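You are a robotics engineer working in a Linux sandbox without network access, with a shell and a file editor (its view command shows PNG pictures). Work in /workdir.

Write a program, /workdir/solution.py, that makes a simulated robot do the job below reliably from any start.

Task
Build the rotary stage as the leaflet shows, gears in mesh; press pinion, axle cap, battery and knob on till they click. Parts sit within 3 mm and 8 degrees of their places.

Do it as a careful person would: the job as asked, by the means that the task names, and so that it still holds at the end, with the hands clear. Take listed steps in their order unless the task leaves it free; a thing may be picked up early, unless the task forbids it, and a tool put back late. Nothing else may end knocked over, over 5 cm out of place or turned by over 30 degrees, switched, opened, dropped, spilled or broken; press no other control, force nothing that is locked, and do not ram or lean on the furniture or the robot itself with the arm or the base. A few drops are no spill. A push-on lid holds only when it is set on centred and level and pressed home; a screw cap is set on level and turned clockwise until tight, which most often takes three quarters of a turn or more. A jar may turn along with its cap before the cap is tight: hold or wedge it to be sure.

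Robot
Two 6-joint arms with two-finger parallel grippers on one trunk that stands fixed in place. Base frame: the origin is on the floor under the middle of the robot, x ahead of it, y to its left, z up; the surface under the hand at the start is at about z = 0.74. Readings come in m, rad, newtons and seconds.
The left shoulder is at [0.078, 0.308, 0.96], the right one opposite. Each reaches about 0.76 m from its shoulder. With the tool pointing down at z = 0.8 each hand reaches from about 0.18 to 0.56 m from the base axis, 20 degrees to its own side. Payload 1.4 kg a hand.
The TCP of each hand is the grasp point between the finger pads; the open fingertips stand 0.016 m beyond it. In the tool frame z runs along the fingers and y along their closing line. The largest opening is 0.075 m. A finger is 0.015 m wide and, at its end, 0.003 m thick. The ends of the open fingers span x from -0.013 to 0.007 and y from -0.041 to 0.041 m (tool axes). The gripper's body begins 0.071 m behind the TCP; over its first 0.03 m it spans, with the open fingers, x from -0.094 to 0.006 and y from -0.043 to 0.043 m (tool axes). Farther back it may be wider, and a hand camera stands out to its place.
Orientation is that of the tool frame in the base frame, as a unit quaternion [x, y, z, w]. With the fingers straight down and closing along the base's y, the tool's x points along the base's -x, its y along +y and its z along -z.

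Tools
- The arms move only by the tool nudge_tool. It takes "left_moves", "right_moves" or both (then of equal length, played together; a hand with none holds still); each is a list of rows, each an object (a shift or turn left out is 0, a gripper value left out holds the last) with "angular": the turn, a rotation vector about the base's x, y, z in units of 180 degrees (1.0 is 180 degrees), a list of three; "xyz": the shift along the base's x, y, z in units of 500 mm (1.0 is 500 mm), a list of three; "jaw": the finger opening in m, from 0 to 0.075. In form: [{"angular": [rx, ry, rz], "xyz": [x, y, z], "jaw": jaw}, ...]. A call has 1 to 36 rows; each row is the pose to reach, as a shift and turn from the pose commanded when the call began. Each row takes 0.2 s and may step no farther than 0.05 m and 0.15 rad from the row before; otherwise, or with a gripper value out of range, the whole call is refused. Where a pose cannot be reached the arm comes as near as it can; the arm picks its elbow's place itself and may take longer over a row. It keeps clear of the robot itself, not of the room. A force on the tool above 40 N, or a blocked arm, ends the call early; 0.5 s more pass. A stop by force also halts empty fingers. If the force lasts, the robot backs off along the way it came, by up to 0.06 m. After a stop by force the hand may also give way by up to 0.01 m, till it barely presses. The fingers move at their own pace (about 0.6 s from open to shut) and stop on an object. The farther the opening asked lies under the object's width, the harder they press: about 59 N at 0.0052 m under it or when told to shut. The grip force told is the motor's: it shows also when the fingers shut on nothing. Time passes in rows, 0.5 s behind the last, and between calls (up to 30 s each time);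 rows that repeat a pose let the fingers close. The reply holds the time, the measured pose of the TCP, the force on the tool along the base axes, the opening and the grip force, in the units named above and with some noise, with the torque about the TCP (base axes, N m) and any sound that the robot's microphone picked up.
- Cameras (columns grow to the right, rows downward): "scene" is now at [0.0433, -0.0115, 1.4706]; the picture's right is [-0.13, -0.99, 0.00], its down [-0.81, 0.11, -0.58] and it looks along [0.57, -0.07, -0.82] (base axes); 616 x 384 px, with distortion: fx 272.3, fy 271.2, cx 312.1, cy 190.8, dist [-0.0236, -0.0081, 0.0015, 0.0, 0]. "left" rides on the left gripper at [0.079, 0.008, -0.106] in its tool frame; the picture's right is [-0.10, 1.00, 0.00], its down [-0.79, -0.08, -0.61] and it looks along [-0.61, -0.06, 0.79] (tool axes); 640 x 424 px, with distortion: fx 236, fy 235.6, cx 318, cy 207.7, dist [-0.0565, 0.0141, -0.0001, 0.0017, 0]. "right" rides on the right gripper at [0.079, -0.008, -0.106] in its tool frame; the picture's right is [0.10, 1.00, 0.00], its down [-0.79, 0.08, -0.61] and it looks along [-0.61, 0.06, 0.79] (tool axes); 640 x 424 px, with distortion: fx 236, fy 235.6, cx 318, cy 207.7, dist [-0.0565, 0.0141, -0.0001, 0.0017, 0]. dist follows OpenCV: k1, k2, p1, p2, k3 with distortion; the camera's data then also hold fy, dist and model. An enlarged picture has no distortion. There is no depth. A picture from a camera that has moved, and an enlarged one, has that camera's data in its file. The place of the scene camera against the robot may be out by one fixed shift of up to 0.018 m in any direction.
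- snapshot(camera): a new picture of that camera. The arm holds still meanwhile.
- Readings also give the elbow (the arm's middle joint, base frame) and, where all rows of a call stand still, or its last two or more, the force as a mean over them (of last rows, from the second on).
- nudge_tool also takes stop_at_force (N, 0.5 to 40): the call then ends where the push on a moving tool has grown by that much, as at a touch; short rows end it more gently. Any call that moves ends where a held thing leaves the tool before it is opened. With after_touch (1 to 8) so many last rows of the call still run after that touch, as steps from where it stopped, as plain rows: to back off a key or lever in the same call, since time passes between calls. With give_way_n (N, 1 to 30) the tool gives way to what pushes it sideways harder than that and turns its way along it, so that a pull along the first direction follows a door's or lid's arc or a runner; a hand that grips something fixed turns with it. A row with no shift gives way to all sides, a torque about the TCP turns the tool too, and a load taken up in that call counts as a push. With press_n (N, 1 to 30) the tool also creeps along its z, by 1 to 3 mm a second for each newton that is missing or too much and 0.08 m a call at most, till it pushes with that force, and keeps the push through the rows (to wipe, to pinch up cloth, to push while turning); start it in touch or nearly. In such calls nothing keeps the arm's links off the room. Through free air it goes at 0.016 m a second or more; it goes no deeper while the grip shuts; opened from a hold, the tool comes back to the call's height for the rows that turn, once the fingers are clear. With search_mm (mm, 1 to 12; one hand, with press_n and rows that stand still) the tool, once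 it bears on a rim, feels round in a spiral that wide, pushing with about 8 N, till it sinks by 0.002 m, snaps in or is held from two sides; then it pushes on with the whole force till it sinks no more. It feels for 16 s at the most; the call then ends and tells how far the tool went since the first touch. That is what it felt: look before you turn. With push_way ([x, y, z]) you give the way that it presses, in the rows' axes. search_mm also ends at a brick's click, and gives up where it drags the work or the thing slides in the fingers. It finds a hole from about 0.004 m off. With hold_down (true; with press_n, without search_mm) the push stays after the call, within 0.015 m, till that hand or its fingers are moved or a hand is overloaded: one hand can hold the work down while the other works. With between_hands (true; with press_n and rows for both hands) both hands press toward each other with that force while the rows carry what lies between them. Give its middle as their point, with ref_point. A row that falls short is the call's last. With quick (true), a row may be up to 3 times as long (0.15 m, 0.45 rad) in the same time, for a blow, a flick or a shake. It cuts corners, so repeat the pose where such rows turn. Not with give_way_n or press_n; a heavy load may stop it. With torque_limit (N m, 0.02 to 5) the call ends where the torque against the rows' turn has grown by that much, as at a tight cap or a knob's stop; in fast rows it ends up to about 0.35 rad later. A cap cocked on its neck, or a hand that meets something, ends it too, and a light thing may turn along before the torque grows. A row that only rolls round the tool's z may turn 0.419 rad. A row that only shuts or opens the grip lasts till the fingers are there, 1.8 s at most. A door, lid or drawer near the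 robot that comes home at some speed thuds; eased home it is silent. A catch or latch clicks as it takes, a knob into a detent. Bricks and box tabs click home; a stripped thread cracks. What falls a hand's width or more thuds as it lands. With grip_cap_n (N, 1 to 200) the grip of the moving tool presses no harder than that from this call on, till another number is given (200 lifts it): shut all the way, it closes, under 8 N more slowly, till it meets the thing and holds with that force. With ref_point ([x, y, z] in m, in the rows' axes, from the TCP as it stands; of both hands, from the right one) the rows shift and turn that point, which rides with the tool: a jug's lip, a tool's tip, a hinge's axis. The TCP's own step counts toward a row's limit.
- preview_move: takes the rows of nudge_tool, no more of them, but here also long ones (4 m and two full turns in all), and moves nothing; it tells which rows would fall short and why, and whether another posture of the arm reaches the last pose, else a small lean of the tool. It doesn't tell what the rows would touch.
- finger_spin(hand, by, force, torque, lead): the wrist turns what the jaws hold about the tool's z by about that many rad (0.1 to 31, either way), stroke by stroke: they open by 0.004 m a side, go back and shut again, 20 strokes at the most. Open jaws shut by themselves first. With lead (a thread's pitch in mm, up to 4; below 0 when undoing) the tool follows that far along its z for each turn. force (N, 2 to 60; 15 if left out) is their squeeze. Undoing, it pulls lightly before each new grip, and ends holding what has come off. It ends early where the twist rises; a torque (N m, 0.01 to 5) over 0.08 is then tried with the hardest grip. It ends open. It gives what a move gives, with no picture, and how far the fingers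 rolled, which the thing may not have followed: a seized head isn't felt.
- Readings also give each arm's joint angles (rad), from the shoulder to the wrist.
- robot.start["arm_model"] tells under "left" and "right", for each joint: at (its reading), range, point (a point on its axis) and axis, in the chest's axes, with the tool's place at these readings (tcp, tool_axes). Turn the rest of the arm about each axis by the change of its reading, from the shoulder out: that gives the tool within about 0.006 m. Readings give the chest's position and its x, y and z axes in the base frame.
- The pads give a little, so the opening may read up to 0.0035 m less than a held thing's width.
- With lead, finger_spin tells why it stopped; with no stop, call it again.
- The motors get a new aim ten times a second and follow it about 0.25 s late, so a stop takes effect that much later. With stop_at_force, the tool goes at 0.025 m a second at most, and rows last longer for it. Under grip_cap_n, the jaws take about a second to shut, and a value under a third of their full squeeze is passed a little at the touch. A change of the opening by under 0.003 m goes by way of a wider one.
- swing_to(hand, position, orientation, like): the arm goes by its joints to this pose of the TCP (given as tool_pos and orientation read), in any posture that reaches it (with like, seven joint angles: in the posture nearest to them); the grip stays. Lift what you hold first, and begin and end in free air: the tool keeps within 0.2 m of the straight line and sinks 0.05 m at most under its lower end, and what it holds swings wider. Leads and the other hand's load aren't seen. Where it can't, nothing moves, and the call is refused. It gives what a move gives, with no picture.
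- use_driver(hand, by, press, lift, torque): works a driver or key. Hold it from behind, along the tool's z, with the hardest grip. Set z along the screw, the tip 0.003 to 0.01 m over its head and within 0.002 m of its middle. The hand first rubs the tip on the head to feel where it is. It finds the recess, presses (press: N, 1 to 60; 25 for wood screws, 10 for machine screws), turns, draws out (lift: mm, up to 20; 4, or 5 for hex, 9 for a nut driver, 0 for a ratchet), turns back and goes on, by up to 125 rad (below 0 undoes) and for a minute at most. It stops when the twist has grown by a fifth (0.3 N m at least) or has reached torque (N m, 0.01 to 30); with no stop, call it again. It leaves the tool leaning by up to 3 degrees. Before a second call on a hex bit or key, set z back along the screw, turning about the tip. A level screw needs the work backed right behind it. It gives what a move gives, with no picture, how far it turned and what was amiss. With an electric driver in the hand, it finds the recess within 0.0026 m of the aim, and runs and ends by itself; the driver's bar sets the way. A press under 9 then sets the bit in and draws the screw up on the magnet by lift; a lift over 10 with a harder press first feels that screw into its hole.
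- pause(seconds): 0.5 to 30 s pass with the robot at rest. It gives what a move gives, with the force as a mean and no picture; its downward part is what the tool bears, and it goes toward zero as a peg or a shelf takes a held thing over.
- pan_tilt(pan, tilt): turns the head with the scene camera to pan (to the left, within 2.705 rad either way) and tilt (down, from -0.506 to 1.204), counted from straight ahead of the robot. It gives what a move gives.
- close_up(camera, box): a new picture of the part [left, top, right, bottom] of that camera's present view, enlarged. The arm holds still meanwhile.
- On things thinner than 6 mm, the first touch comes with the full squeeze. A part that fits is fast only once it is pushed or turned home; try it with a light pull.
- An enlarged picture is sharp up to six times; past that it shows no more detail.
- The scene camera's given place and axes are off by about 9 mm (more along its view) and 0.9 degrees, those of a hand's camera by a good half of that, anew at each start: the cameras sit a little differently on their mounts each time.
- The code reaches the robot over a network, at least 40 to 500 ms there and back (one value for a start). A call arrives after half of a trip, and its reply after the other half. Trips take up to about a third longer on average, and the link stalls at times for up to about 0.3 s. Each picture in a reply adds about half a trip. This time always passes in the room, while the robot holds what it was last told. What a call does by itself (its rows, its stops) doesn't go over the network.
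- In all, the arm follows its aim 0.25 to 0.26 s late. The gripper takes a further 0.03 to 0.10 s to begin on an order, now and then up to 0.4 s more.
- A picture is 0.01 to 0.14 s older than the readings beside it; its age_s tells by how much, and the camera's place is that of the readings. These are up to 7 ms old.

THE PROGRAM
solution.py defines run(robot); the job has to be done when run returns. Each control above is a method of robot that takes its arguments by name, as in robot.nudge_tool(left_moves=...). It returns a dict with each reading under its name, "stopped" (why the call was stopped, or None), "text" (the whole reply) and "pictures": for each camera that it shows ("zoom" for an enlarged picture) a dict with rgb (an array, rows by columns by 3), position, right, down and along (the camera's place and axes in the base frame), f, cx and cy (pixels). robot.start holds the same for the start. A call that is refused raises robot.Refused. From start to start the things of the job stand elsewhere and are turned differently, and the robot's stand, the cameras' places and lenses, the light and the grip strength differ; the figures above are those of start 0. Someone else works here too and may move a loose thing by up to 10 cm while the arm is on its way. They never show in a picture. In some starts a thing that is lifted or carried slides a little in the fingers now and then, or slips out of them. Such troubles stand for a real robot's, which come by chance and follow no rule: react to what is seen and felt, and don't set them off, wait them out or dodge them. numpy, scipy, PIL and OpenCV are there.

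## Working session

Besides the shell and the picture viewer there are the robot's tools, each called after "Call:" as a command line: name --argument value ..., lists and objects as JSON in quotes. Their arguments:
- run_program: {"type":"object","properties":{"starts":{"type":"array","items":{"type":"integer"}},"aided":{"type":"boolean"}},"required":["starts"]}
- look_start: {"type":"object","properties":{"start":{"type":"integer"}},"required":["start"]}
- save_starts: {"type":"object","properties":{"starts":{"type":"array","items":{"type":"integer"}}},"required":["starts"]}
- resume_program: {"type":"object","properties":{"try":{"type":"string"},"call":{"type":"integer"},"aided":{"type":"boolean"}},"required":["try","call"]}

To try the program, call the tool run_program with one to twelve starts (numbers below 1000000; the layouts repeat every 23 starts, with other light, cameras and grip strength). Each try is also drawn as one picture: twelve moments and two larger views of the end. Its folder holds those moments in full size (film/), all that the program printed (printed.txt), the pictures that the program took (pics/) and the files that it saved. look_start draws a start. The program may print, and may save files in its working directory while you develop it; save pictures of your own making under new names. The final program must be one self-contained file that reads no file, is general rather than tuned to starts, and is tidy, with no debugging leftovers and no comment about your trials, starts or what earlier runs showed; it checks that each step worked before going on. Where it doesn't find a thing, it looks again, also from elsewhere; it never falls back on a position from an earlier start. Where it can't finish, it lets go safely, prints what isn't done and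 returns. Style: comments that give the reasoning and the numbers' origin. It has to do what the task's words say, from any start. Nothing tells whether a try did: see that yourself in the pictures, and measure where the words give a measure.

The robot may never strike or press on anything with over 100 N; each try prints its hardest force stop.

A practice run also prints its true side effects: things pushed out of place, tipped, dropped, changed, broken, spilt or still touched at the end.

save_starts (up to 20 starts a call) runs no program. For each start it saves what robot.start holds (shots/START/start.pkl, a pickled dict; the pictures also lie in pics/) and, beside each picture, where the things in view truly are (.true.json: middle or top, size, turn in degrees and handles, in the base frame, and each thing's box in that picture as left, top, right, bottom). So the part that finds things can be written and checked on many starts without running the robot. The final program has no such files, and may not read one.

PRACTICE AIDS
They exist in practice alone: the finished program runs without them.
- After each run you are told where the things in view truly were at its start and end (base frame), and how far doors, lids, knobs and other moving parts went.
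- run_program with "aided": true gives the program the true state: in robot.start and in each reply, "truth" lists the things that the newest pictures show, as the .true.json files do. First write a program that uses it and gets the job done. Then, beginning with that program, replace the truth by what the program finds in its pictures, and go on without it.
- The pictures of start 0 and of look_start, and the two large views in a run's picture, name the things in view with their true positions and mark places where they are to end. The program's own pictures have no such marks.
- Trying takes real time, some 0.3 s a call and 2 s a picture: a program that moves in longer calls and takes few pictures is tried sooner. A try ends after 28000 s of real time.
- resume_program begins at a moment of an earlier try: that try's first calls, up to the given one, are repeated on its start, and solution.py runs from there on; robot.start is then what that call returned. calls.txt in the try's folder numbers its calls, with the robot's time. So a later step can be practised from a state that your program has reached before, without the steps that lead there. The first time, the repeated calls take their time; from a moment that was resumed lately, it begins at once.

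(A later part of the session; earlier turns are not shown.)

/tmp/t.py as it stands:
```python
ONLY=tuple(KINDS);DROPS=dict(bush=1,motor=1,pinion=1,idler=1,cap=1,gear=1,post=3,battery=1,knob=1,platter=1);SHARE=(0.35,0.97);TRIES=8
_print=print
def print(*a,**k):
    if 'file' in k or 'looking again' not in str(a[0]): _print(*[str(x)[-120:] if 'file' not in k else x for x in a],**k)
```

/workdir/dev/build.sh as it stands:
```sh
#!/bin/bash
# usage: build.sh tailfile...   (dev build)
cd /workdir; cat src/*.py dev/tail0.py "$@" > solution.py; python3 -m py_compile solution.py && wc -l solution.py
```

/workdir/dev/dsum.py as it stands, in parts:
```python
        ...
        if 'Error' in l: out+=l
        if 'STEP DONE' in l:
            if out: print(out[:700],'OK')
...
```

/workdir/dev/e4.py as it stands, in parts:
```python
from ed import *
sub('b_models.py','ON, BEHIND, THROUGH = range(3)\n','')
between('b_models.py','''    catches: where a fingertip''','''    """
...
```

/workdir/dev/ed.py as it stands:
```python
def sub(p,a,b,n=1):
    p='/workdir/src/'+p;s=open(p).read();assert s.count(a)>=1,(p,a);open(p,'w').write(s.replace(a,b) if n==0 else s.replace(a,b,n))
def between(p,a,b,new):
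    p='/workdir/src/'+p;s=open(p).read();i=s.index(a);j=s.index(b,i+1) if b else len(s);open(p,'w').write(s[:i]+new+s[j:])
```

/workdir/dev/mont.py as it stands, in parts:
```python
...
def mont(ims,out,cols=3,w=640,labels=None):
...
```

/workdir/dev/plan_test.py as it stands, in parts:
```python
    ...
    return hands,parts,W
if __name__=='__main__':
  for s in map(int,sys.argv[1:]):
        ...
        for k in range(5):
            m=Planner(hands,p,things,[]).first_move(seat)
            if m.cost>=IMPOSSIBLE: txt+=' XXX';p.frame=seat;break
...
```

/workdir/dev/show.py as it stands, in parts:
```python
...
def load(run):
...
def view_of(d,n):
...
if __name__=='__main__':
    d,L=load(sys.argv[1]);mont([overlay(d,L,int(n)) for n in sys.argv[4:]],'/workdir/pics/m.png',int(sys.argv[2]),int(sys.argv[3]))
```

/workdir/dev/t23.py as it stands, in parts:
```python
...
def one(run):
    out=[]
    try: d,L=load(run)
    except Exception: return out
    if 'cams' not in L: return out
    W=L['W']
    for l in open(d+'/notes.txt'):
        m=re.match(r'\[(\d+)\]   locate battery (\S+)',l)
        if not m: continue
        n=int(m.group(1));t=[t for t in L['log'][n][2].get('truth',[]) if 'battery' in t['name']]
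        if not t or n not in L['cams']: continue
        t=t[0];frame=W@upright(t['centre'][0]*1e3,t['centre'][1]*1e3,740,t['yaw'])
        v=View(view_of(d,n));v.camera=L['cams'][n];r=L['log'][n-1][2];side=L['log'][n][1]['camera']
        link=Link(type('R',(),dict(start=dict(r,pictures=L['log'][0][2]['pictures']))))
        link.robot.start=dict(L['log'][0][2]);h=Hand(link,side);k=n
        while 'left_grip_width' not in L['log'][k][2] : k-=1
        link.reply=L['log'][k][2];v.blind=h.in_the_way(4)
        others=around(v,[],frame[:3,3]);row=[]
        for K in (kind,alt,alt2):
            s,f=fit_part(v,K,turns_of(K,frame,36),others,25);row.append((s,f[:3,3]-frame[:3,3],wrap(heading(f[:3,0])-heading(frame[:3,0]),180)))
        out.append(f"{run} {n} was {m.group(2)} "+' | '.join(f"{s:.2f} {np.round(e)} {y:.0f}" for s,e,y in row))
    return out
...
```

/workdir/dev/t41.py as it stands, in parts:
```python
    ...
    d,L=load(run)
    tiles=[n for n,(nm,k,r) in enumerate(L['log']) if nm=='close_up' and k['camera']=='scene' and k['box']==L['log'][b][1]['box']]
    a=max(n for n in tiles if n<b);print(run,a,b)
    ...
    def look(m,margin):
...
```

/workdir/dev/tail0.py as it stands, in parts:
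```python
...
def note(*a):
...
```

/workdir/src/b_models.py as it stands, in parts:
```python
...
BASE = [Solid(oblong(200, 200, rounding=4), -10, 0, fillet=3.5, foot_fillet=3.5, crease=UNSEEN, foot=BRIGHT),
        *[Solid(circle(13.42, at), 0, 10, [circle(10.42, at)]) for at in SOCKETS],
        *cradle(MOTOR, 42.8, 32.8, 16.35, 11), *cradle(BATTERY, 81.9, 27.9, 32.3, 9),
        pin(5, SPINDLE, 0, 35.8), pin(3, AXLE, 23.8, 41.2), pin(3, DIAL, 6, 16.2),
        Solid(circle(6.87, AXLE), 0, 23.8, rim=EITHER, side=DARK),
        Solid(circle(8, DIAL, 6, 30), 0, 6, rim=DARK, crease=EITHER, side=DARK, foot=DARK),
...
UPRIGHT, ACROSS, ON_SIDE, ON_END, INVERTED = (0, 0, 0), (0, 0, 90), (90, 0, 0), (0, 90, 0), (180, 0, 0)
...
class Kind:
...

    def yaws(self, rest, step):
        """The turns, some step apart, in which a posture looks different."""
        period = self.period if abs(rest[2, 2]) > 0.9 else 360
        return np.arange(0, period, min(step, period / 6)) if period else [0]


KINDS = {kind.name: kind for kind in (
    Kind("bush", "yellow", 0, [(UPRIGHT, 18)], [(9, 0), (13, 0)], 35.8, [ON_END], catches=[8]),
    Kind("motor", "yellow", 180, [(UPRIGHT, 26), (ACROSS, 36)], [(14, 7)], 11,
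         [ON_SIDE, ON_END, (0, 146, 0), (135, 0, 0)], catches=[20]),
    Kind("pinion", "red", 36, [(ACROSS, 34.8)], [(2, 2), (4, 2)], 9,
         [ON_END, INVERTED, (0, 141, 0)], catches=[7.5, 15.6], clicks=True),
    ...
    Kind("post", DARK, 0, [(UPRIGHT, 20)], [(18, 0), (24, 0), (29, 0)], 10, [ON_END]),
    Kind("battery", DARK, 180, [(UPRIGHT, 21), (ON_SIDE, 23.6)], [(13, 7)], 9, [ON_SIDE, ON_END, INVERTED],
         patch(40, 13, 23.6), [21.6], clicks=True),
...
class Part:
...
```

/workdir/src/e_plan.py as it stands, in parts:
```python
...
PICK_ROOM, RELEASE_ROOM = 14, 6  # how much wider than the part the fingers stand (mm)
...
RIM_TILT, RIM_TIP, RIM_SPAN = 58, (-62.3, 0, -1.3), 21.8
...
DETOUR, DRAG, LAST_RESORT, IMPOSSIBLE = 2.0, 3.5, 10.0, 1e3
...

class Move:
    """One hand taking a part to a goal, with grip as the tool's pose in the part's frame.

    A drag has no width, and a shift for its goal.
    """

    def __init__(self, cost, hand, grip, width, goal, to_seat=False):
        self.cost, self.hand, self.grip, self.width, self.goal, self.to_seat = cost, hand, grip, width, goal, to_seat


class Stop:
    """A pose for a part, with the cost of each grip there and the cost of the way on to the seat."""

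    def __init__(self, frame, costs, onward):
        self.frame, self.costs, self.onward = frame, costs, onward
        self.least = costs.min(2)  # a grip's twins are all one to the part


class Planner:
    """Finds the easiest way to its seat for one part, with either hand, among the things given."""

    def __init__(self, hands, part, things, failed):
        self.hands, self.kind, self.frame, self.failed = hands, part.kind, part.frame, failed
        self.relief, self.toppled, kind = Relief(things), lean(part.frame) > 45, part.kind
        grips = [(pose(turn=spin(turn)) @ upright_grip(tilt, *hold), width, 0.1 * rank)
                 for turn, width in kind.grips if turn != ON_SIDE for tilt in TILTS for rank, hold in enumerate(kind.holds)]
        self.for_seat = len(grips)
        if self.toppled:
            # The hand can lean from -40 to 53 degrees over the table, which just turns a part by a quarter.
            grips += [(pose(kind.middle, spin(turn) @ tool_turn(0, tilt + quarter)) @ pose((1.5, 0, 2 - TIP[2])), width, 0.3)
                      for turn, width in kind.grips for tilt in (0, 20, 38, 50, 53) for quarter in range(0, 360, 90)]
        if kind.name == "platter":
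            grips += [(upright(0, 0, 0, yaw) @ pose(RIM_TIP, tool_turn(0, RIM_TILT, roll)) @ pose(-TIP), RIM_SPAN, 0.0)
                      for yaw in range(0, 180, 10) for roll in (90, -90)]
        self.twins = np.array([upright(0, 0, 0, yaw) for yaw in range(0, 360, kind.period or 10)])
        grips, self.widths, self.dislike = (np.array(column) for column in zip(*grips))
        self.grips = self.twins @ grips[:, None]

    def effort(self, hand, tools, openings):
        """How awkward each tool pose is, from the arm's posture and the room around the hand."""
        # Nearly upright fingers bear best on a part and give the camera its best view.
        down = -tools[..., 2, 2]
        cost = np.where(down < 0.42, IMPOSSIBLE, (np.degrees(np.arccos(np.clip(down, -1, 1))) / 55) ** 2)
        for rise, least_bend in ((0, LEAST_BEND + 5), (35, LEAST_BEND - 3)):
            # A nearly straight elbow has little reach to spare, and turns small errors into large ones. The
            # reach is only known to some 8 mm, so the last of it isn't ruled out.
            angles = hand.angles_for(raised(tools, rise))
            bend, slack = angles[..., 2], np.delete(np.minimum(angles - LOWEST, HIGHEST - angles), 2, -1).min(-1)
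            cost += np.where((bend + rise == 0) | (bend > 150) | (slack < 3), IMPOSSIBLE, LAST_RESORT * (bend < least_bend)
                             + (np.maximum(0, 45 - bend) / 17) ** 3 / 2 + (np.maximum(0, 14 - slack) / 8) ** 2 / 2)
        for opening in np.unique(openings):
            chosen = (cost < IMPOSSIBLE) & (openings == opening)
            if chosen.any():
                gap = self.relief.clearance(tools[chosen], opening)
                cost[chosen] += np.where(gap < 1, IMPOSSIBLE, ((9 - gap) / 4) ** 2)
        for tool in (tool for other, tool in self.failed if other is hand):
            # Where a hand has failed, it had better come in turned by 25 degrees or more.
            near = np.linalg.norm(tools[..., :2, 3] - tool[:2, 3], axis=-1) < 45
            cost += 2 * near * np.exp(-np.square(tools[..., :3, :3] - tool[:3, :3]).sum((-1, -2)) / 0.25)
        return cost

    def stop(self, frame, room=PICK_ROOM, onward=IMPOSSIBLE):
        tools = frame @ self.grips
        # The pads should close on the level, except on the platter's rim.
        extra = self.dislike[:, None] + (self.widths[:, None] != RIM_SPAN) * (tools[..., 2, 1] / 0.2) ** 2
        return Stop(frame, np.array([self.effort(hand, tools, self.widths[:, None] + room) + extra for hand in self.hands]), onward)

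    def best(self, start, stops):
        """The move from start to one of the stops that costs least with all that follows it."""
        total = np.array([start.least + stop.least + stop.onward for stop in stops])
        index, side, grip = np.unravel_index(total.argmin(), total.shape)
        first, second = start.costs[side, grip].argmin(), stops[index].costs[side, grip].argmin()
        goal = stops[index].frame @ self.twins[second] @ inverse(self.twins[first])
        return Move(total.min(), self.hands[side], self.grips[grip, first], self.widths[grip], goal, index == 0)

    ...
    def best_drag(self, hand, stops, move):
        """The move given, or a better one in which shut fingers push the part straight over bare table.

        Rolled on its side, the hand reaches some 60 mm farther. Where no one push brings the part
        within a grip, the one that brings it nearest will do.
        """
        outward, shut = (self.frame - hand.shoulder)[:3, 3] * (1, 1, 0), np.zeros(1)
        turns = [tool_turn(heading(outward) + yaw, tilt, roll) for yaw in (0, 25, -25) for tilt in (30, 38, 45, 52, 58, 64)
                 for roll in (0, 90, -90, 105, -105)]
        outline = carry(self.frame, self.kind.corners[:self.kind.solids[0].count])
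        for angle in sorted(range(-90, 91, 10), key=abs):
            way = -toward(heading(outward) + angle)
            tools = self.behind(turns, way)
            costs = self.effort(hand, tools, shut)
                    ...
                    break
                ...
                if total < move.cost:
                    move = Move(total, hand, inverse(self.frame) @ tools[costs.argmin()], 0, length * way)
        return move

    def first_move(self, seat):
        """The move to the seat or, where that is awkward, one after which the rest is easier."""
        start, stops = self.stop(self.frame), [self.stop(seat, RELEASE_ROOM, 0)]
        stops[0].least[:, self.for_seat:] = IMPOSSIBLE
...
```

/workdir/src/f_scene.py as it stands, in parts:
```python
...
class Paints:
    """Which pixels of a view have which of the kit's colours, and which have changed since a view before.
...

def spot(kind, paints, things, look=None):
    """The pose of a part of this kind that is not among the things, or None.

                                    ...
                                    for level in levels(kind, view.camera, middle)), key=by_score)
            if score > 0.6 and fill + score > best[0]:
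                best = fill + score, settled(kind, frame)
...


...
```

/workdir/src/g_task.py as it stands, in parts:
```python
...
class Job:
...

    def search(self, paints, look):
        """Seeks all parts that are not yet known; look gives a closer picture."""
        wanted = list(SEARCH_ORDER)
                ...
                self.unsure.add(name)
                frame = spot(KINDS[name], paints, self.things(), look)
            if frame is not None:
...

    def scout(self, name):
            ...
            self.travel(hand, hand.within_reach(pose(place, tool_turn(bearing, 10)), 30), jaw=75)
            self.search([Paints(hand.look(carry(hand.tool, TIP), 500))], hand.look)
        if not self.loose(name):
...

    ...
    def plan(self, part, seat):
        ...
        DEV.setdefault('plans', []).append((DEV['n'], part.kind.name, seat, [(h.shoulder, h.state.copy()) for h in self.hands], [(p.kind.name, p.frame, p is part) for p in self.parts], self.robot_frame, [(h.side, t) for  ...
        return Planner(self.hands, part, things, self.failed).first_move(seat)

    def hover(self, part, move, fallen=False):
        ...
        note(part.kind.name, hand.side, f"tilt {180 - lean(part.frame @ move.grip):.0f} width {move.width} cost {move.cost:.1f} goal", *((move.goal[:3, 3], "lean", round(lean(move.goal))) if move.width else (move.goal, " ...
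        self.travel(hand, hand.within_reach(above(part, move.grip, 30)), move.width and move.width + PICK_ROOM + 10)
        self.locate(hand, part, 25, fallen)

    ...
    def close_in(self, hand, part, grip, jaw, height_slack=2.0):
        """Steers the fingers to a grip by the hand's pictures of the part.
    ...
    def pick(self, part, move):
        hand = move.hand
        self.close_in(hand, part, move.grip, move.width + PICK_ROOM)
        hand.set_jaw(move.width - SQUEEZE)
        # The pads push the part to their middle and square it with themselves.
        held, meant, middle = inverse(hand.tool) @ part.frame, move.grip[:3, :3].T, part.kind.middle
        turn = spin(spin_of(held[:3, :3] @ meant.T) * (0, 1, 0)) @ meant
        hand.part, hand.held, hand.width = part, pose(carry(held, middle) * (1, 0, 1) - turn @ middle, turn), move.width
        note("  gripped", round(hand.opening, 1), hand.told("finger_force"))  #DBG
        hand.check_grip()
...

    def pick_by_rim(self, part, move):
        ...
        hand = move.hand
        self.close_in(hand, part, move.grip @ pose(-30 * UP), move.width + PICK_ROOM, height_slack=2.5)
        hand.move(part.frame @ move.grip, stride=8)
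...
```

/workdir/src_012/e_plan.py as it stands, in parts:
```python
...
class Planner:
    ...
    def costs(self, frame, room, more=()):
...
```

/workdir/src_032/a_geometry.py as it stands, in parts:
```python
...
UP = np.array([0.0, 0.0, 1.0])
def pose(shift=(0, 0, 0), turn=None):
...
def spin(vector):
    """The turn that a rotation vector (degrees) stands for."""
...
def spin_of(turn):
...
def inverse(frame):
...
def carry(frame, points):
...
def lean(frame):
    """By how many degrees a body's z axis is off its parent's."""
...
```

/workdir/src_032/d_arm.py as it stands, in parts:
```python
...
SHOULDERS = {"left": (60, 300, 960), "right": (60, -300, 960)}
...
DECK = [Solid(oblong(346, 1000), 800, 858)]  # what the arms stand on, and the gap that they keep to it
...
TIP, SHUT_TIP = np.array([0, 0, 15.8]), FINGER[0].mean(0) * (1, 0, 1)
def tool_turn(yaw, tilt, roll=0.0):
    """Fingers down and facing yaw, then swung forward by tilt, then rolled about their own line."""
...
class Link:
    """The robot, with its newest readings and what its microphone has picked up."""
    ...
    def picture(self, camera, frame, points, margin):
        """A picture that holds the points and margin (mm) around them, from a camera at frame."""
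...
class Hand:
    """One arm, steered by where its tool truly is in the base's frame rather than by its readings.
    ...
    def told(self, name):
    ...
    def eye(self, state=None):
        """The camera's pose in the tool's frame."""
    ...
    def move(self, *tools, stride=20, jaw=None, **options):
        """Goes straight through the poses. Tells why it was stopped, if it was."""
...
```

```bash
cd /workdir/dev; sed -i "s#p='/workdir/src/'+p;#p='/workdir/src/'+p.replace('.py','')+'.py';#" ed.py; python3 - < /tmp/e.py; python3 t41.py; cat > /tmp/e.py <<'EOF'
from ed import *
sub('b_models','''[(UPRIGHT, 21), (ON_SIDE, 23.6)], [(13, 7)]''','''[(UPRIGHT, 21)], [(13, 7)]''')
sub('b_models','''    def yaws(self''','''    def fallen_grips(self):
        """(where, turn, width, dislike) for a toppled part: about its middle, end to end or, if long, near an end."""
        lengths = np.ptp(self.solids[0].corners, axis=0)
        along = np.eye(3)[lengths.argmax()] * (lengths.max() / 2 - 10)
        shifts = (0, 1, -1) if lengths.max() > 2 * lengths.min() > 30 else (0,)
        return [(UP * self.height / 2, ON_SIDE, self.height, 1.0),
                *[(self.middle + shift * along, *grip, 0.3 + abs(shift)) for grip in self.grips for shift in shifts]]

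    def yaws(self''')
between('e_plan','''class Move:''','''class Stop:''','''class Move:
    """One hand taking a part to a goal, with grip as the tool's pose in the part's frame.

    A drag has no width or opening, and a shift for its goal.
    """

    def __init__(self, cost, hand, grip, goal, width=0, opening=0, to_seat=False):
        self.cost, self.hand, self.grip, self.goal = cost, hand, grip, goal
        self.width, self.opening, self.to_seat = width, opening, to_seat


''')
sub('e_plan','''    def __init__(self, hands, part, things, failed):
        self.hands, self.kind, self.frame, self.failed = hands, part.kind, part.frame, failed''','''    def __init__(self, hands, part, things, failed, room):
        self.hands, self.kind, self.frame, self.failed, self.room = hands, part.kind, part.frame, failed, room''')
sub('e_plan','''for turn, width in kind.grips if turn != ON_SIDE for tilt''','''for turn, width in kind.grips for tilt''')
sub('e_plan','''            grips += [(pose(kind.middle, spin(turn) @ tool_turn(0, tilt + quarter)) @ pose((1.5, 0, 2 - TIP[2])), width, 0.3)
                      for turn, width in kind.grips for tilt in (0, 20, 38, 50, 53) for quarter in range(0, 360, 90)]''','''            grips += [(pose(place, spin(turn) @ tool_turn(0, tilt + quarter)) @ pose((1.5, 0, 2 - TIP[2])), width, dislike)
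                      for place, turn, width, dislike in kind.fallen_grips()
                      for tilt in (0, 20, 38, 50, 53) for quarter in range(0, 360, 90)]''')
sub('e_plan','''    def effort(self, hand, tools, openings):''','''    def effort(self, hand, tools, openings, cost=0):''')
sub('e_plan','''        cost = np.where(down < 0.42''','''        cost = cost + np.where(down < 0.42''')
between('e_plan','''    def stop(self''','''    def best(self''','''    def stop(self, frame, room=PICK_ROOM, onward=IMPOSSIBLE):
        tools = frame @ self.grips
        # The pads should close on the level, except on the platter's rim.
        slope = (self.widths[:, None] != RIM_SPAN) * np.abs(tools[..., 2, 1])
        cost = self.dislike[:, None] + np.where(slope < 0.65, (slope / 0.2) ** 2, IMPOSSIBLE)
        return Stop(frame, np.array([self.effort(hand, tools, self.widths[:, None] + room, cost) for hand in self.hands]), onward)

''')
sub('e_plan','''        return Move(total.min(), self.hands[side], self.grips[grip, first], self.widths[grip], goal, index == 0)''','''        width = self.widths[grip]
        return Move(total.min(), self.hands[side], self.grips[grip, first], goal, width, width + self.room, index == 0)''')
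sub('e_plan','''tools[costs.argmin()], 0, length * way)''','''tools[costs.argmin()], length * way)''')
sub('e_plan','''start, stops = self.stop(self.frame), [''','''start, stops = self.stop(self.frame, self.room), [''')
sub('g_task','''        return Planner(self.hands, part, things, self.failed).first_move(seat)''','''        move = Planner(self.hands, part, things, self.failed, PICK_ROOM).first_move(seat)
        if move.cost < IMPOSSIBLE:
            return move
        # In a tight spot the fingers have to do with less room.
        return Planner(self.hands, part, things, self.failed, RELEASE_ROOM).first_move(seat)''')
sub('g_task','''move.width and move.width + PICK_ROOM + 10)''','''move.opening and move.opening + 10)''')
sub('g_task','''self.close_in(hand, part, move.grip, move.width + PICK_ROOM)''','''self.close_in(hand, part, move.grip, move.opening)''')
sub('g_task','''pose(-30 * UP), move.width + PICK_ROOM, height''','''pose(-30 * UP), move.opening, height''')
between('g_task','''        held, meant, middle = inverse(hand.tool)''','''        note("  gripped", round(hand.opening, 1), hand.told("finger''','''        held, meant, middle = inverse(hand.tool) @ part.frame, inverse(move.grip), part.kind.middle
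        turn = spin(spin_of(held[:3, :3] @ meant[:3, :3].T) * (0, 1, 0)) @ meant[:3, :3]
        place = np.where((1, 0, 1), carry(held, middle), carry(meant, middle))
        hand.part, hand.held, hand.width = part, pose(place - turn @ middle, turn), move.width
''')
EOF
python3 - < /tmp/e.py
sed -i 's/Planner(hands,p,things,\[\])/Planner(hands,p,things,[],PICK_ROOM)/' plan_test.py
cat > t42.py <<'EOF'
"""replay of logged plans"""
from show import *
import time
class R: pass
def replay(run,n,rooms=(14,6)):
    d,L=load(run);pl=[p for p in L['plans'] if p[0]>=n][0]
    r=R();r.start=pickle.load(open('../shots/0/start.pkl','rb'));link=Link(r);hands=[Hand(link,s) for s in SHOULDERS]
    for h,(sh,st) in zip(hands,pl[3]): h.shoulder,h.state=sh,st
    part=[Part(KINDS[k],f) for k,f,me in pl[4] if me][0]
    things=[(BASE,np.eye(4)),(DECK,pl[5])]+[(KINDS[k].solids,f) for k,f,me in pl[4] if not me]
    for room in rooms:
        t0=time.time();m=Planner(hands,part,things,[],room).first_move(pl[2])
        print(run,pl[0],part.kind.name,part.frame[:3,3],round(lean(part.frame)),'room',room,f'cost {m.cost:.1f}',m.hand.side,'w',m.width,'tilt',round(180-lean(part.frame@m.grip)),'tip',carry(m.grip,TIP),'goal',m.goal[:3,3] if m.width else m.goal,round(lean(m.goal)) if m.width else '',f'{time.time()-t0:.1f}s')
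if __name__=='__main__':
    for a in sys.argv[1:]:
        run,n=a.split(':');replay(run,int(n))
EOF
python3 t42.py 033_start73:51 033_start75:560 033_start75:46 033_start75:303 033_start75:448
```

```text
033_start78 96 116
was [array([161.5, -54.8, -11.7])]
 look [132.3  -4.9  -1. ]
   postures [(0.49, 0), (0.51, 0), (0.69, 90), (0.79, 90), (0.68, 147), (0.62, 135)]
 look [162.1 -59.8  -1. ]
   postures [(0.15, 0), (0.16, 0), (0.23, 90), (0.24, 90), (0.19, 146), (0.18, 135)]
(array([138.8, -17.8,   6.2]), 90.00000000000001) 7.714097499847412
032_start75 85 105
was [array([323.5, 109.7, -11.5])]
 look [328.9 121.8  -1. ]
   postures [(0.03, 0), (0.0, 0), (0.0, 90), (0.0, 90), (0.0, 146), (0.0, 135)]
 look [302.9  98.7  -1. ]
   postures [(0.03, 0), (0.0, 0), (0.0, 90), (0.0, 90), (0.0, 146), (0.0, 135)]
 look [331.3  91.9  -1. ]
   postures [(0.03, 0), (0.0, 0), (0.0, 90), (0.0, 90), (0.0, 146), (0.0, 135)]
 look [164.3   3.2  -1. ]
   postures [(0.45, 0), (0.53, 1), (0.65, 90), (0.65, 90), (0.94, 147), (0.67, 135)]
(array([173.4,   2.7,  16.4]), 146.0000000000001) 14.55938982963562
033_start73 51 bush [-122.73   22.35   -3.77] 90 room 14 cost 6.8 left w 23.85 tilt 18 tip [ 2.37  0.81 11.93] goal [-129.04  -94.67   -3.05] 90 2.7s
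033_start73 51 bush [-122.73   22.35   -3.77] 90 room 6 cost 6.8 left w 23.85 tilt 18 tip [ 2.37  0.81 11.93] goal [-129.04  -94.67   -3.05] 90 2.6s
033_start75 560 post [-225.28  -47.69   -9.56] 87 room 14 cost 7.8 left w 20.0 tilt 17 tip [ 2.36  0.42 33.53] goal [ -38.6 -165.    -2. ] 90 4.2s
033_start75 560 post [-225.28  -47.69   -9.56] 87 room 6 cost 7.8 left w 20.0 tilt 17 tip [ 2.36  0.42 33.53] goal [ -38.6 -165.    -2. ] 90 4.2s
033_start75 54 bush [ -15.67 -183.75   -3.71] 90 room 14 cost 4.8 right w 18.0 tilt 20 tip [ 2.39 -0.   12.65] goal [ 198.07 -165.     -3.05] 90 2.5s
033_start75 54 bush [ -15.67 -183.75   -3.71] 90 room 6 cost 4.8 right w 18.0 tilt 20 tip [ 2.39 -0.   12.65] goal [ 198.07 -165.     -3.05] 90 2.6s
033_start75 311 cap [62.99 81.88 12.31] 108 room 14 cost 5.8 right w 16.0 tilt 21 tip [2.16 1.25 5.9 ] goal [ 140.07 -117.08   -4.  ] 90 2.5s
033_start75 311 cap [62.99 81.88 12.31] 108 room 6 cost 5.8 right w 16.0 tilt 21 tip [2.16 1.25 5.9 ] goal [ 140.07 -117.08   -4.  ] 90 2.4s
033_start75 463 post [-418.91  -33.38  -13.02] 0 room 14 cost 0.4 left w 20 tilt 20 tip [ 0.12  0.07 19.16] goal [ 6.1  69.73  0.  ] 0 0.2s
033_start75 463 post [-418.91  -33.38  -13.02] 0 room 6 cost 0.4 left w 20 tilt 20 tip [ 0.12  0.07 19.16] goal [ 6.1  69.73  0.  ] 0 0.2s
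```

```bash
cd /workdir/dev; cat > /tmp/e.py <<'EOF'
from ed import *
sub('f_scene','def spot(kind, paints, things, look=None):','def spot(kind, paints, things, look=None, least=0.6):')
sub('f_scene','if score > 0.6 and fill + score','if score > least and fill + score')
sub('g_task','''    def search(self, paints, look):
        """Seeks all parts that are not yet known; look gives a closer picture."""''','''    def search(self, paints, look, least=0.6):
        """Seeks all parts that are not yet known. look gives a closer picture, least the share of edges to be found."""''')
sub('g_task','paints, self.things(), look)','paints, self.things(), look, least)')
sub('g_task','''            self.search([Paints(hand.look(carry(hand.tool, TIP), 500))], hand.look)''','''            # From so near, clutter has enough edges to fit two thirds of a small outline.
            self.search([Paints(hand.look(carry(hand.tool, TIP), 500))], hand.look, least=0.72)''')
EOF
python3 - < /tmp/e.py; sed -i "s/if 'STEP DONE' in l:/if l.startswith('[') and 'STEP DONE' in l:/" dsum.py; cd ..; dev/build.sh dev/tail_drop.py /tmp/t.py
```

```text
2137 solution.py
```

Call:
run_program --starts '[73,78,76]' --aided true

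```text
start 73: the program ran to its end; ended at 512 s after 229 calls; force stops 0; side effects: none; picture: runs/035_start73/film.png
truly, at the start (base frame, m): roller post middle [0.471, 0.331, 0.764], turned -149.0 degrees; roller post middle [0.303, 0.234, 0.764], turned 120.0 degrees; roller post middle [0.358, 0.324, 0.764], turned -82.0 degrees; brass bush middle [0.429, 0.39, 0.752], turned 118.0 degrees; gear motor middle [0.309, -0.149, 0.756], turned 125.0 degrees; yellow idler gear middle [0.664, -0.264, 0.745], turned 156.0 degrees; blue drive gear middle [0.533, -0.286, 0.752], turned 112.0 degrees; stage platter middle [0.465, 0.177, 0.759], turned -77.0 degrees; red pinion middle [0.361, -0.316, 0.749], turned 176.0 degrees; axle cap middle [0.316, -0.033, 0.746], turned -15.0 degrees; stage battery middle [0.38, -0.373, 0.752], turned -163.0 degrees; speed knob middle [0.608, -0.164, 0.748], turned 45.0 degrees; platter rest middle [0.465, 0.177, 0.75], turned -87.0 degrees; stage base middle [0.468, -0.055, 0.767], turned -90.0 degrees
truly, at the end (base frame, m): roller post middle [0.471, 0.331, 0.764], turned -149.0 degrees; roller post middle [0.303, 0.234, 0.764], turned 120.0 degrees; roller post middle [0.358, 0.324, 0.764], turned -82.0 degrees; brass bush middle [0.298, 0.139, 0.748], turned -162.0 degrees; gear motor middle [0.309, -0.149, 0.756], turned 125.0 degrees; yellow idler gear middle [0.664, -0.264, 0.745], turned 156.0 degrees; blue drive gear middle [0.533, -0.286, 0.752], turned 112.0 degrees; stage platter middle [0.462, 0.179, 0.759], turned -70.0 degrees; red pinion middle [0.361, -0.316, 0.749], turned 176.0 degrees; axle cap middle [0.316, -0.033, 0.746], turned -15.0 degrees; stage battery middle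 [0.38, -0.373, 0.752], turned -163.0 degrees; speed knob middle [0.608, -0.164, 0.748], turned 45.0 degrees; platter rest middle [0.465, 0.177, 0.75], turned -87.0 degrees; stage base middle [0.468, -0.055, 0.767], turned -90.0 degrees; beech test block middle [0.363, -0.795, 0.757], turned -85.0 degrees; bouillon box middle [0.463, -0.795, 0.756], turned -96.0 degrees
e "solution.py", line 2035, in step
    raise Trouble(f"gave up on the {name}")
<run_path>.Trouble: gave up on the bush

start 78: the program ran to its end; ended at 1263 s after 702 calls; force stops 0; side effects: none; picture: runs/035_start78/film.png
truly, at the start (base frame, m): roller post middle [0.283, -0.113, 0.764], turned -118.0 degrees; roller post middle [0.338, 0.327, 0.764], turned -143.0 degrees; roller post middle [0.582, -0.201, 0.764], turned 73.0 degrees; brass bush middle [0.345, 0.257, 0.752], turned -150.0 degrees; gear motor middle [0.413, -0.216, 0.756], turned 98.0 degrees; yellow idler gear middle [0.346, -0.292, 0.745], turned 116.0 degrees; blue drive gear middle [0.64, -0.292, 0.752], turned 174.0 degrees; stage platter middle [0.529, 0.219, 0.759], turned -102.0 degrees; red pinion middle [0.517, -0.204, 0.749], turned 64.0 degrees; axle cap middle [0.382, 0.131, 0.746], turned -28.0 degrees; stage battery middle [0.327, -0.384, 0.752], turned -57.0 degrees; speed knob middle [0.462, -0.275, 0.748], turned 119.0 degrees; beech test block middle [0.363, -0.795, 0.757], turned -85.0 degrees; stage base middle [0.468, -0.055, 0.767], turned -90.0 degrees; bouillon box middle [0.463, -0.795, 0.756], turned -96.0 degrees; platter rest middle [0.529, 0.219, 0.75], turned -112.0 degrees
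truly, at the end (base frame, m): roller post middle [0.513, -0.095, 0.762], turned 174.0 degrees; roller post middle [0.444, 0.011, 0.776], turned 127.0 degrees; roller post middle [0.537, -0.061, 0.776], turned 164.0 degrees; brass bush middle [0.468, -0.055, 0.764], turned 45.0 degrees; gear motor middle [0.466, -0.118, 0.768], turned 90.0 degrees; yellow idler gear middle [0.495, -0.102, 0.781], turned 123.0 degrees; blue drive gear middle [0.468, -0.055, 0.788], turned 179.0 degrees; stage platter middle [0.525, 0.216, 0.759], turned -103.0 degrees; red pinion middle [0.466, -0.118, 0.785], turned -19.0 degrees; axle cap middle [0.495, -0.102, 0.792], turned -119.0 degrees; stage battery middle [0.327, -0.384, 0.752], turned -57.0 degrees; speed knob middle [0.462, -0.275, 0.748], turned 119.0 degrees; beech test block middle [0.363, -0.795, 0.757], turned -85.0 degrees; bouillon box middle [0.463, -0.795, 0.756], turned -96.0 degrees
e "solution.py", line 2035, in step
    raise Trouble(f"gave up on the {name}")
<run_path>.Trouble: gave up on the post

start 76: the program ran to its end; ended at 1295 s after 644 calls; force stops 0; side effects: none; picture: runs/035_start76/film.png
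truly, at the start (base frame, m): roller post middle [0.293, 0.248, 0.764], turned 128.0 degrees; roller post middle [0.638, 0.023, 0.764], turned -168.0 degrees; roller post middle [0.404, 0.276, 0.764], turned 176.0 degrees; brass bush middle [0.404, 0.087, 0.752], turned 85.0 degrees; gear motor middle [0.331, -0.192, 0.756], turned 26.0 degrees; yellow idler gear middle [0.413, -0.454, 0.745], turned 61.0 degrees; blue drive gear middle [0.548, -0.252, 0.752], turned 170.0 degrees; stage platter middle [0.548, 0.175, 0.759], turned -84.0 degrees; red pinion middle [0.659, -0.339, 0.749], turned -67.0 degrees; axle cap middle [0.417, -0.373, 0.746], turned 124.0 degrees; stage battery middle [0.418, -0.29, 0.752], turned 96.0 degrees; speed knob middle [0.528, -0.327, 0.748], turned -32.0 degrees; stage base middle [0.468, -0.055, 0.767], turned -90.0 degrees; platter rest middle [0.548, 0.175, 0.75], turned -94.0 degrees
truly, at the end (base frame, m): roller post middle [0.52, -0.04, 0.776], turned 48.0 degrees; roller post middle [0.444, 0.011, 0.776], turned 111.0 degrees; roller post middle [0.538, -0.061, 0.776], turned 57.0 degrees; brass bush middle [0.468, -0.055, 0.764], turned -76.0 degrees; gear motor middle [0.465, -0.117, 0.768], turned 90.0 degrees; yellow idler gear middle [0.495, -0.102, 0.781], turned 32.0 degrees; blue drive gear middle [0.468, -0.055, 0.788], turned -29.0 degrees; stage platter middle [0.548, 0.175, 0.759], turned -84.0 degrees; red pinion middle [0.465, -0.117, 0.785], turned -124.0 degrees; axle cap middle [0.495, -0.102, 0.792], turned 103.0 degrees; stage battery middle [0.418, -0.295, 0.752], turned 95.0 degrees; speed knob middle [0.528, -0.327, 0.748], turned -32.0 degrees; beech test block middle [0.363, -0.795, 0.757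], turned -85.0 degrees; bouillon box middle [0.463, -0.795, 0.756], turned -96.0 degrees
e "solution.py", line 2035, in step
    raise Trouble(f"gave up on the {name}")
<run_path>.Trouble: gave up on the post
```

```bash
cd /workdir; python3 dev/dsum.py 035
```

```text
== 035_start73
[42] bush at [-123, -9]: bus[-140, -11, -12]L0 c5.5 [63]!right arm was stopped on its way: stop bus[-48, -52, 8]L90 c7.8 c5.5 bus[-122, -170, -4]L90 c4.5 [228]!left arm was stopped on its way: stopp FAILED
== 035_start76
[42] bush at [-72, -36]: bus[-91, -39, -1]L0 c0.6 OK
[107] motor at [68, -11]: mot[79, -35, -1]L0 c0.7 OK
[164] pinion at [136, 61]: pin[148, 82, 3]L158 c10.9 c10.7 pin[85, -166, 6]L90 c3.9 OK
[256] idler at [239, -16]: idl[264, -27, 15]L119 c6.8 c7.0 idl[68, -168, 9]L90 c2.1 c2.2 OK
 [329]!right camera doesn't show the cap wher cap[284, -140, -12]L0 c0.6 OK
[381] gear at [66, 25]: gea[106, 43, -2]L16 c0.0 [406]!right camera doesn't show the gear in  OK
[485] post at [7, 69]: pos[-14, 78, 10]L90 c0.9 OK
[546] post at [-67, 6]: pos[-70, 32, -1]L0 pos[-15, 52, 0]L0 c0.2 OK
 [590]!and can get at the post pos[-15, 52, 0]L0 c2.9 [606]!fingers met something on their way to  pos[-14, 78, 10]L90 [614]!and can get at the post pos[-16, 36, 10]L90 [620]!and can get at the post pos[-14, 78, 10]L90 [626]!and can get at the post pos[-16, 36, 10]L90 [632]!and can get at the post pos[-14, 78, 10]L90 [638]!and can get at the post pos[-16, 36, 10]L90 [644]!and can get at the post FAILED
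== 035_start78
[43] bush at [-6, -2]: bus[-29, -14, -1]L0 c0.6 OK
[110] motor at [94, -19]: mot[202, -27, 16]L146 c6.3 mot[-47, -156, 5]L90 c3.3 c3.0 OK
[204] pinion at [71, 1]: pin[238, 117, -12]L0 c0.3 OK
[253] idler at [141, -47]: idl[162, -59, -13]L0 c0.1 [264]!right camera doesn't show the idler wh idl[182, -126, -13]L0 OK
[324] cap at [-2, 4]: cap[-22, -17, 16]L113 c11.1 c0.6 OK
[393] gear at [-10, -6]: gea[-29, 33, 11]L18 c0.4 OK
[454] post at [12, 36]: pos[-288, -20, -2]L90 c0.3 OK
[530] post at [-81, -28]: pos[-152, -34, -3]L90 c4.0 c1.4 OK
 [625]!and can get at the post [636]!and can get at the post pos[-294, -23, -2]L90 [647]!and can get at the post pos[-284, -24, -2]L90 [658]!and can get at the post pos[-293, -23, -2]L90 [669]!and can get at the post pos[-285, -23, -2]L90 [680]!and can get at the post [691]!and can get at the post [702]!and can get at the post FAILED
```

```bash
cd /workdir; sed -n '/^\[42\]/,$p' runs/035_start73/notes.txt | grep -v postures | cut -c1-210 | head -64
```

```text
[42] DROPPED bush 0.67 [-122.7   -9.4   72.8]
[42] TROUBLE dropped 
[51]   survey bush [-140.   -10.8  -12.3] yaw 0 lean 0
[51] bush right tilt 33 width 18 cost 5.5 goal [0. 0. 0.] lean 0 angles [39.6 57.9 56.5 39.4 21.5 34.6]
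[54]   locate bush 0.85 moved [-2.5 -2.   4.9] yaw -0.0 lean 0
[54] bush right tilt 33 width 18 cost 5.5 goal [0. 0. 0.] lean 0 angles [39.6 57.8 56.6 39.4 21.5 34.6]
[56]   locate bush 0.97 moved [-4.1 -3.8  4.6] yaw -0.0 lean 0
[58]   locate bush 0.96 moved [-0.   0.1 -0. ] yaw -0.0 lean 0
[60]   locate bush 0.96 moved [ 0.8  0.5 -0.8] yaw -0.0 lean 0
[60]   miss [-0.7  0.6 -1.9] push 3.8
[61]   gripped 16.0 33.4
[63]    !! nudge_tool stopped in row 20 (right hand): the held thing left the tool; the commanded pose is now the measured one
[63] TROUBLE the right arm was stopped on its way: stopped in row 20 (right hand): the held thing left the tool; the commanded pose is now the measured one stopped in row 20 (right hand): the held thing left th
[72]   survey bush [-47.7 -51.8   8.5] yaw 36 lean 90
[72] bush right tilt 50 width 18.0 cost 7.8 goal [-135. -105.  -12.] lean 0 angles [ 23.9  63.9  48.7  81.5  49.5 107.6]
[75]   locate bush 0.94 moved [-2.  -5.7  3. ] yaw 36.0 lean 90
[75] bush right tilt 10 width 18.0 cost 5.5 goal [-145.3 -159.    -3.1] lean 90 angles [43.2 45.5 76.9 47.9 -0.2 82.9]
[77]   locate bush 0.97 moved [-2.3 -3.  -1.3] yaw 31.0 lean 90
[79]   locate bush 0.96 moved [-1.7 -1.2  1.1] yaw 16.1 lean 90
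[81]   locate bush 0.94 moved [0.6 0.1 0.8] yaw 42.8 lean 89
[81]   miss [0.5 0.8 1.1] push 1.7
[82]   gripped 16.0 43.6
[85]   load 0.90 slid [ 0.9  0.2 -0.1] turn [0.  0.1 0.1] views 1
[100]   survey bush [-122.  -170.    -3.5] yaw 150 lean 90
[100] bush left tilt 0 width 18.0 cost 4.5 goal [-145.3 -159.    -3.1] lean 90 angles [-33.3  32.  104.4  45.8  -1.9  94.9]
[102]   locate bush 0.99 moved [-2.4 -1.3 -2.3] yaw 153.6 lean 90
[102] bush left tilt 0 width 18.0 cost 4.5 goal [-145.3 -159.    -3.1] lean 90 angles [-33.3  31.9 104.4  45.9  -1.9  94.9]
[104]   locate bush 0.96 moved [-2.8 -0.9 -2.4] yaw 153.7 lean 90
[106]   locate bush 0.96 moved [ 0.4 -0.   0.8] yaw 57.1 lean 90
[108]   locate bush 0.99 moved [ 0.6 -0.4  0.1] yaw -27.4 lean 91
[108]   miss [-0.4  1.  -0.5] push 0.7
[109]   gripped 16.0 32.8
[113]   load 0.96 slid [-1.   0.1 -0.3] turn [0.  0.2 0.1] views 1
[129] bush left tilt 0 width 18.0 cost 4.5 goal [-145.3 -159.    -3.1] lean 90 angles [-32.4  31.9 104.5  45.7  -1.9  94. ]
[131]   locate bush 1.01 moved [-2.2 -1.3 -2.2] yaw 155.0 lean 90
[131] bush left tilt 0 width 18.0 cost 4.5 goal [-145.3 -159.    -3.1] lean 90 angles [-32.5  31.8 104.5  45.8  -1.9  94. ]
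[133]   locate bush 0.96 moved [-2.6 -0.6 -2.7] yaw 157.4 lean 90
[135]   locate bush 0.96 moved [ 0.3 -0.2  1.2] yaw 98.7 lean 90
[137]   locate bush 0.99 moved [ 1.1 -0.8  0.3] yaw -24.1 lean 91
[137]   miss [ 0.5  1.7 -0.6] push 1.4
[138]   gripped 16.0 32.9
[142]   load 0.96 slid [-1.2 -0.   0.4] turn [0.  0.2 0. ] views 1
[158] bush left tilt 0 width 18.0 cost 4.5 goal [-145.3 -159.    -3.1] lean 90 angles [-32.4  31.8 104.7  45.6  -1.9  94.3]
[160]   locate bush 0.99 moved [-2.  -1.1 -2.2] yaw 151.5 lean 90
[160] bush left tilt 0 width 18.0 cost 4.5 goal [-145.3 -159.    -3.1] lean 90 angles [-32.4  31.7 104.7  45.7  -1.9  94. ]
[162]   locate bush 0.94 moved [-2.8 -0.7 -2.8] yaw 153.0 lean 90
[164]   locate bush 0.97 moved [ 0.3 -0.1  1.1] yaw 124.6 lean 90
[166]   locate bush 0.99 moved [ 0.8 -0.4  0.2] yaw -24.6 lean 91
[166]   miss [ 0.2  1.3 -0.9] push 2.7
[167]   gripped 15.8 43.6
[171]   load 0.95 slid [-1.2  0.2 -0.2] turn [-0.   0.4  0.3] views 1
[188] bush left tilt 0 width 18.0 cost 4.5 goal [-145.3 -159.    -3.1] lean 90 angles [-32.4  31.8 104.6  45.7  -1.9  94.4]
[190]   locate bush 1.00 moved [-2.4 -1.2 -2.2] yaw 153.0 lean 90
[190] bush left tilt 0 width 18.0 cost 4.5 goal [-145.3 -159.    -3.1] lean 90 angles [-32.4  31.8 104.6  45.8  -1.9  94.1]
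[192]   locate bush 0.96 moved [-2.8 -0.4 -2.9] yaw 153.3 lean 90
[194]   locate bush 0.97 moved [ 0.8 -0.5  1.1] yaw 136.5 lean 90
[196]   locate bush 0.98 moved [-0.1 -0.1  0.7] yaw -23.1 lean 91
[196]   miss [ 1.4  0.9 -0.2] push 1.4
[197]   gripped 16.0 43.2
[201]   load 0.96 slid [-0.1  0.   0.2] turn [0.  0.1 0.1] views 1
[217] bush left tilt 0 width 18.0 cost 4.5 goal [-145.3 -159.    -3.1] lean 90 angles [-32.4  31.8 104.7  45.6  -1.9  94.5]
[219]   locate bush 1.00 moved [-2.5 -1.1 -2.2] yaw 150.2 lean 90
[219] bush left tilt 0 width 18.0 cost 4.5 goal [-145.3 -159.    -3.1] lean 90 angles [-32.4  31.7 104.7  45.7  -1.9  94.2]
[221]   locate bush 0.96 moved [-2.8 -0.7 -2.7] yaw 152.3 lean 90
```

```bash
cd /workdir/dev; python3 - <<'EOF'
from show import *
ims=[]
for run,n0 in (('035_start76',490),('035_start76',584),('035_start76',608),('035_start78',458),('035_start78',612),('035_start73',64)):
    d,L=load(run)
    n=[n for n in range(n0,n0+26) if L['log'][n][0]=='close_up' and L['log'][n][1]['camera']=='scene'][0]
    im=cv2.resize(view_of(d,n)['rgb'][...,::-1],None,fx=2,fy=2);cv2.putText(im,f'{run} {n}',(8,40),0,1.4,(0,0,255),3);ims.append(im)
mont(ims,'/workdir/pics/m.png',3,620)
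EOF
```

```text
(no output)
```

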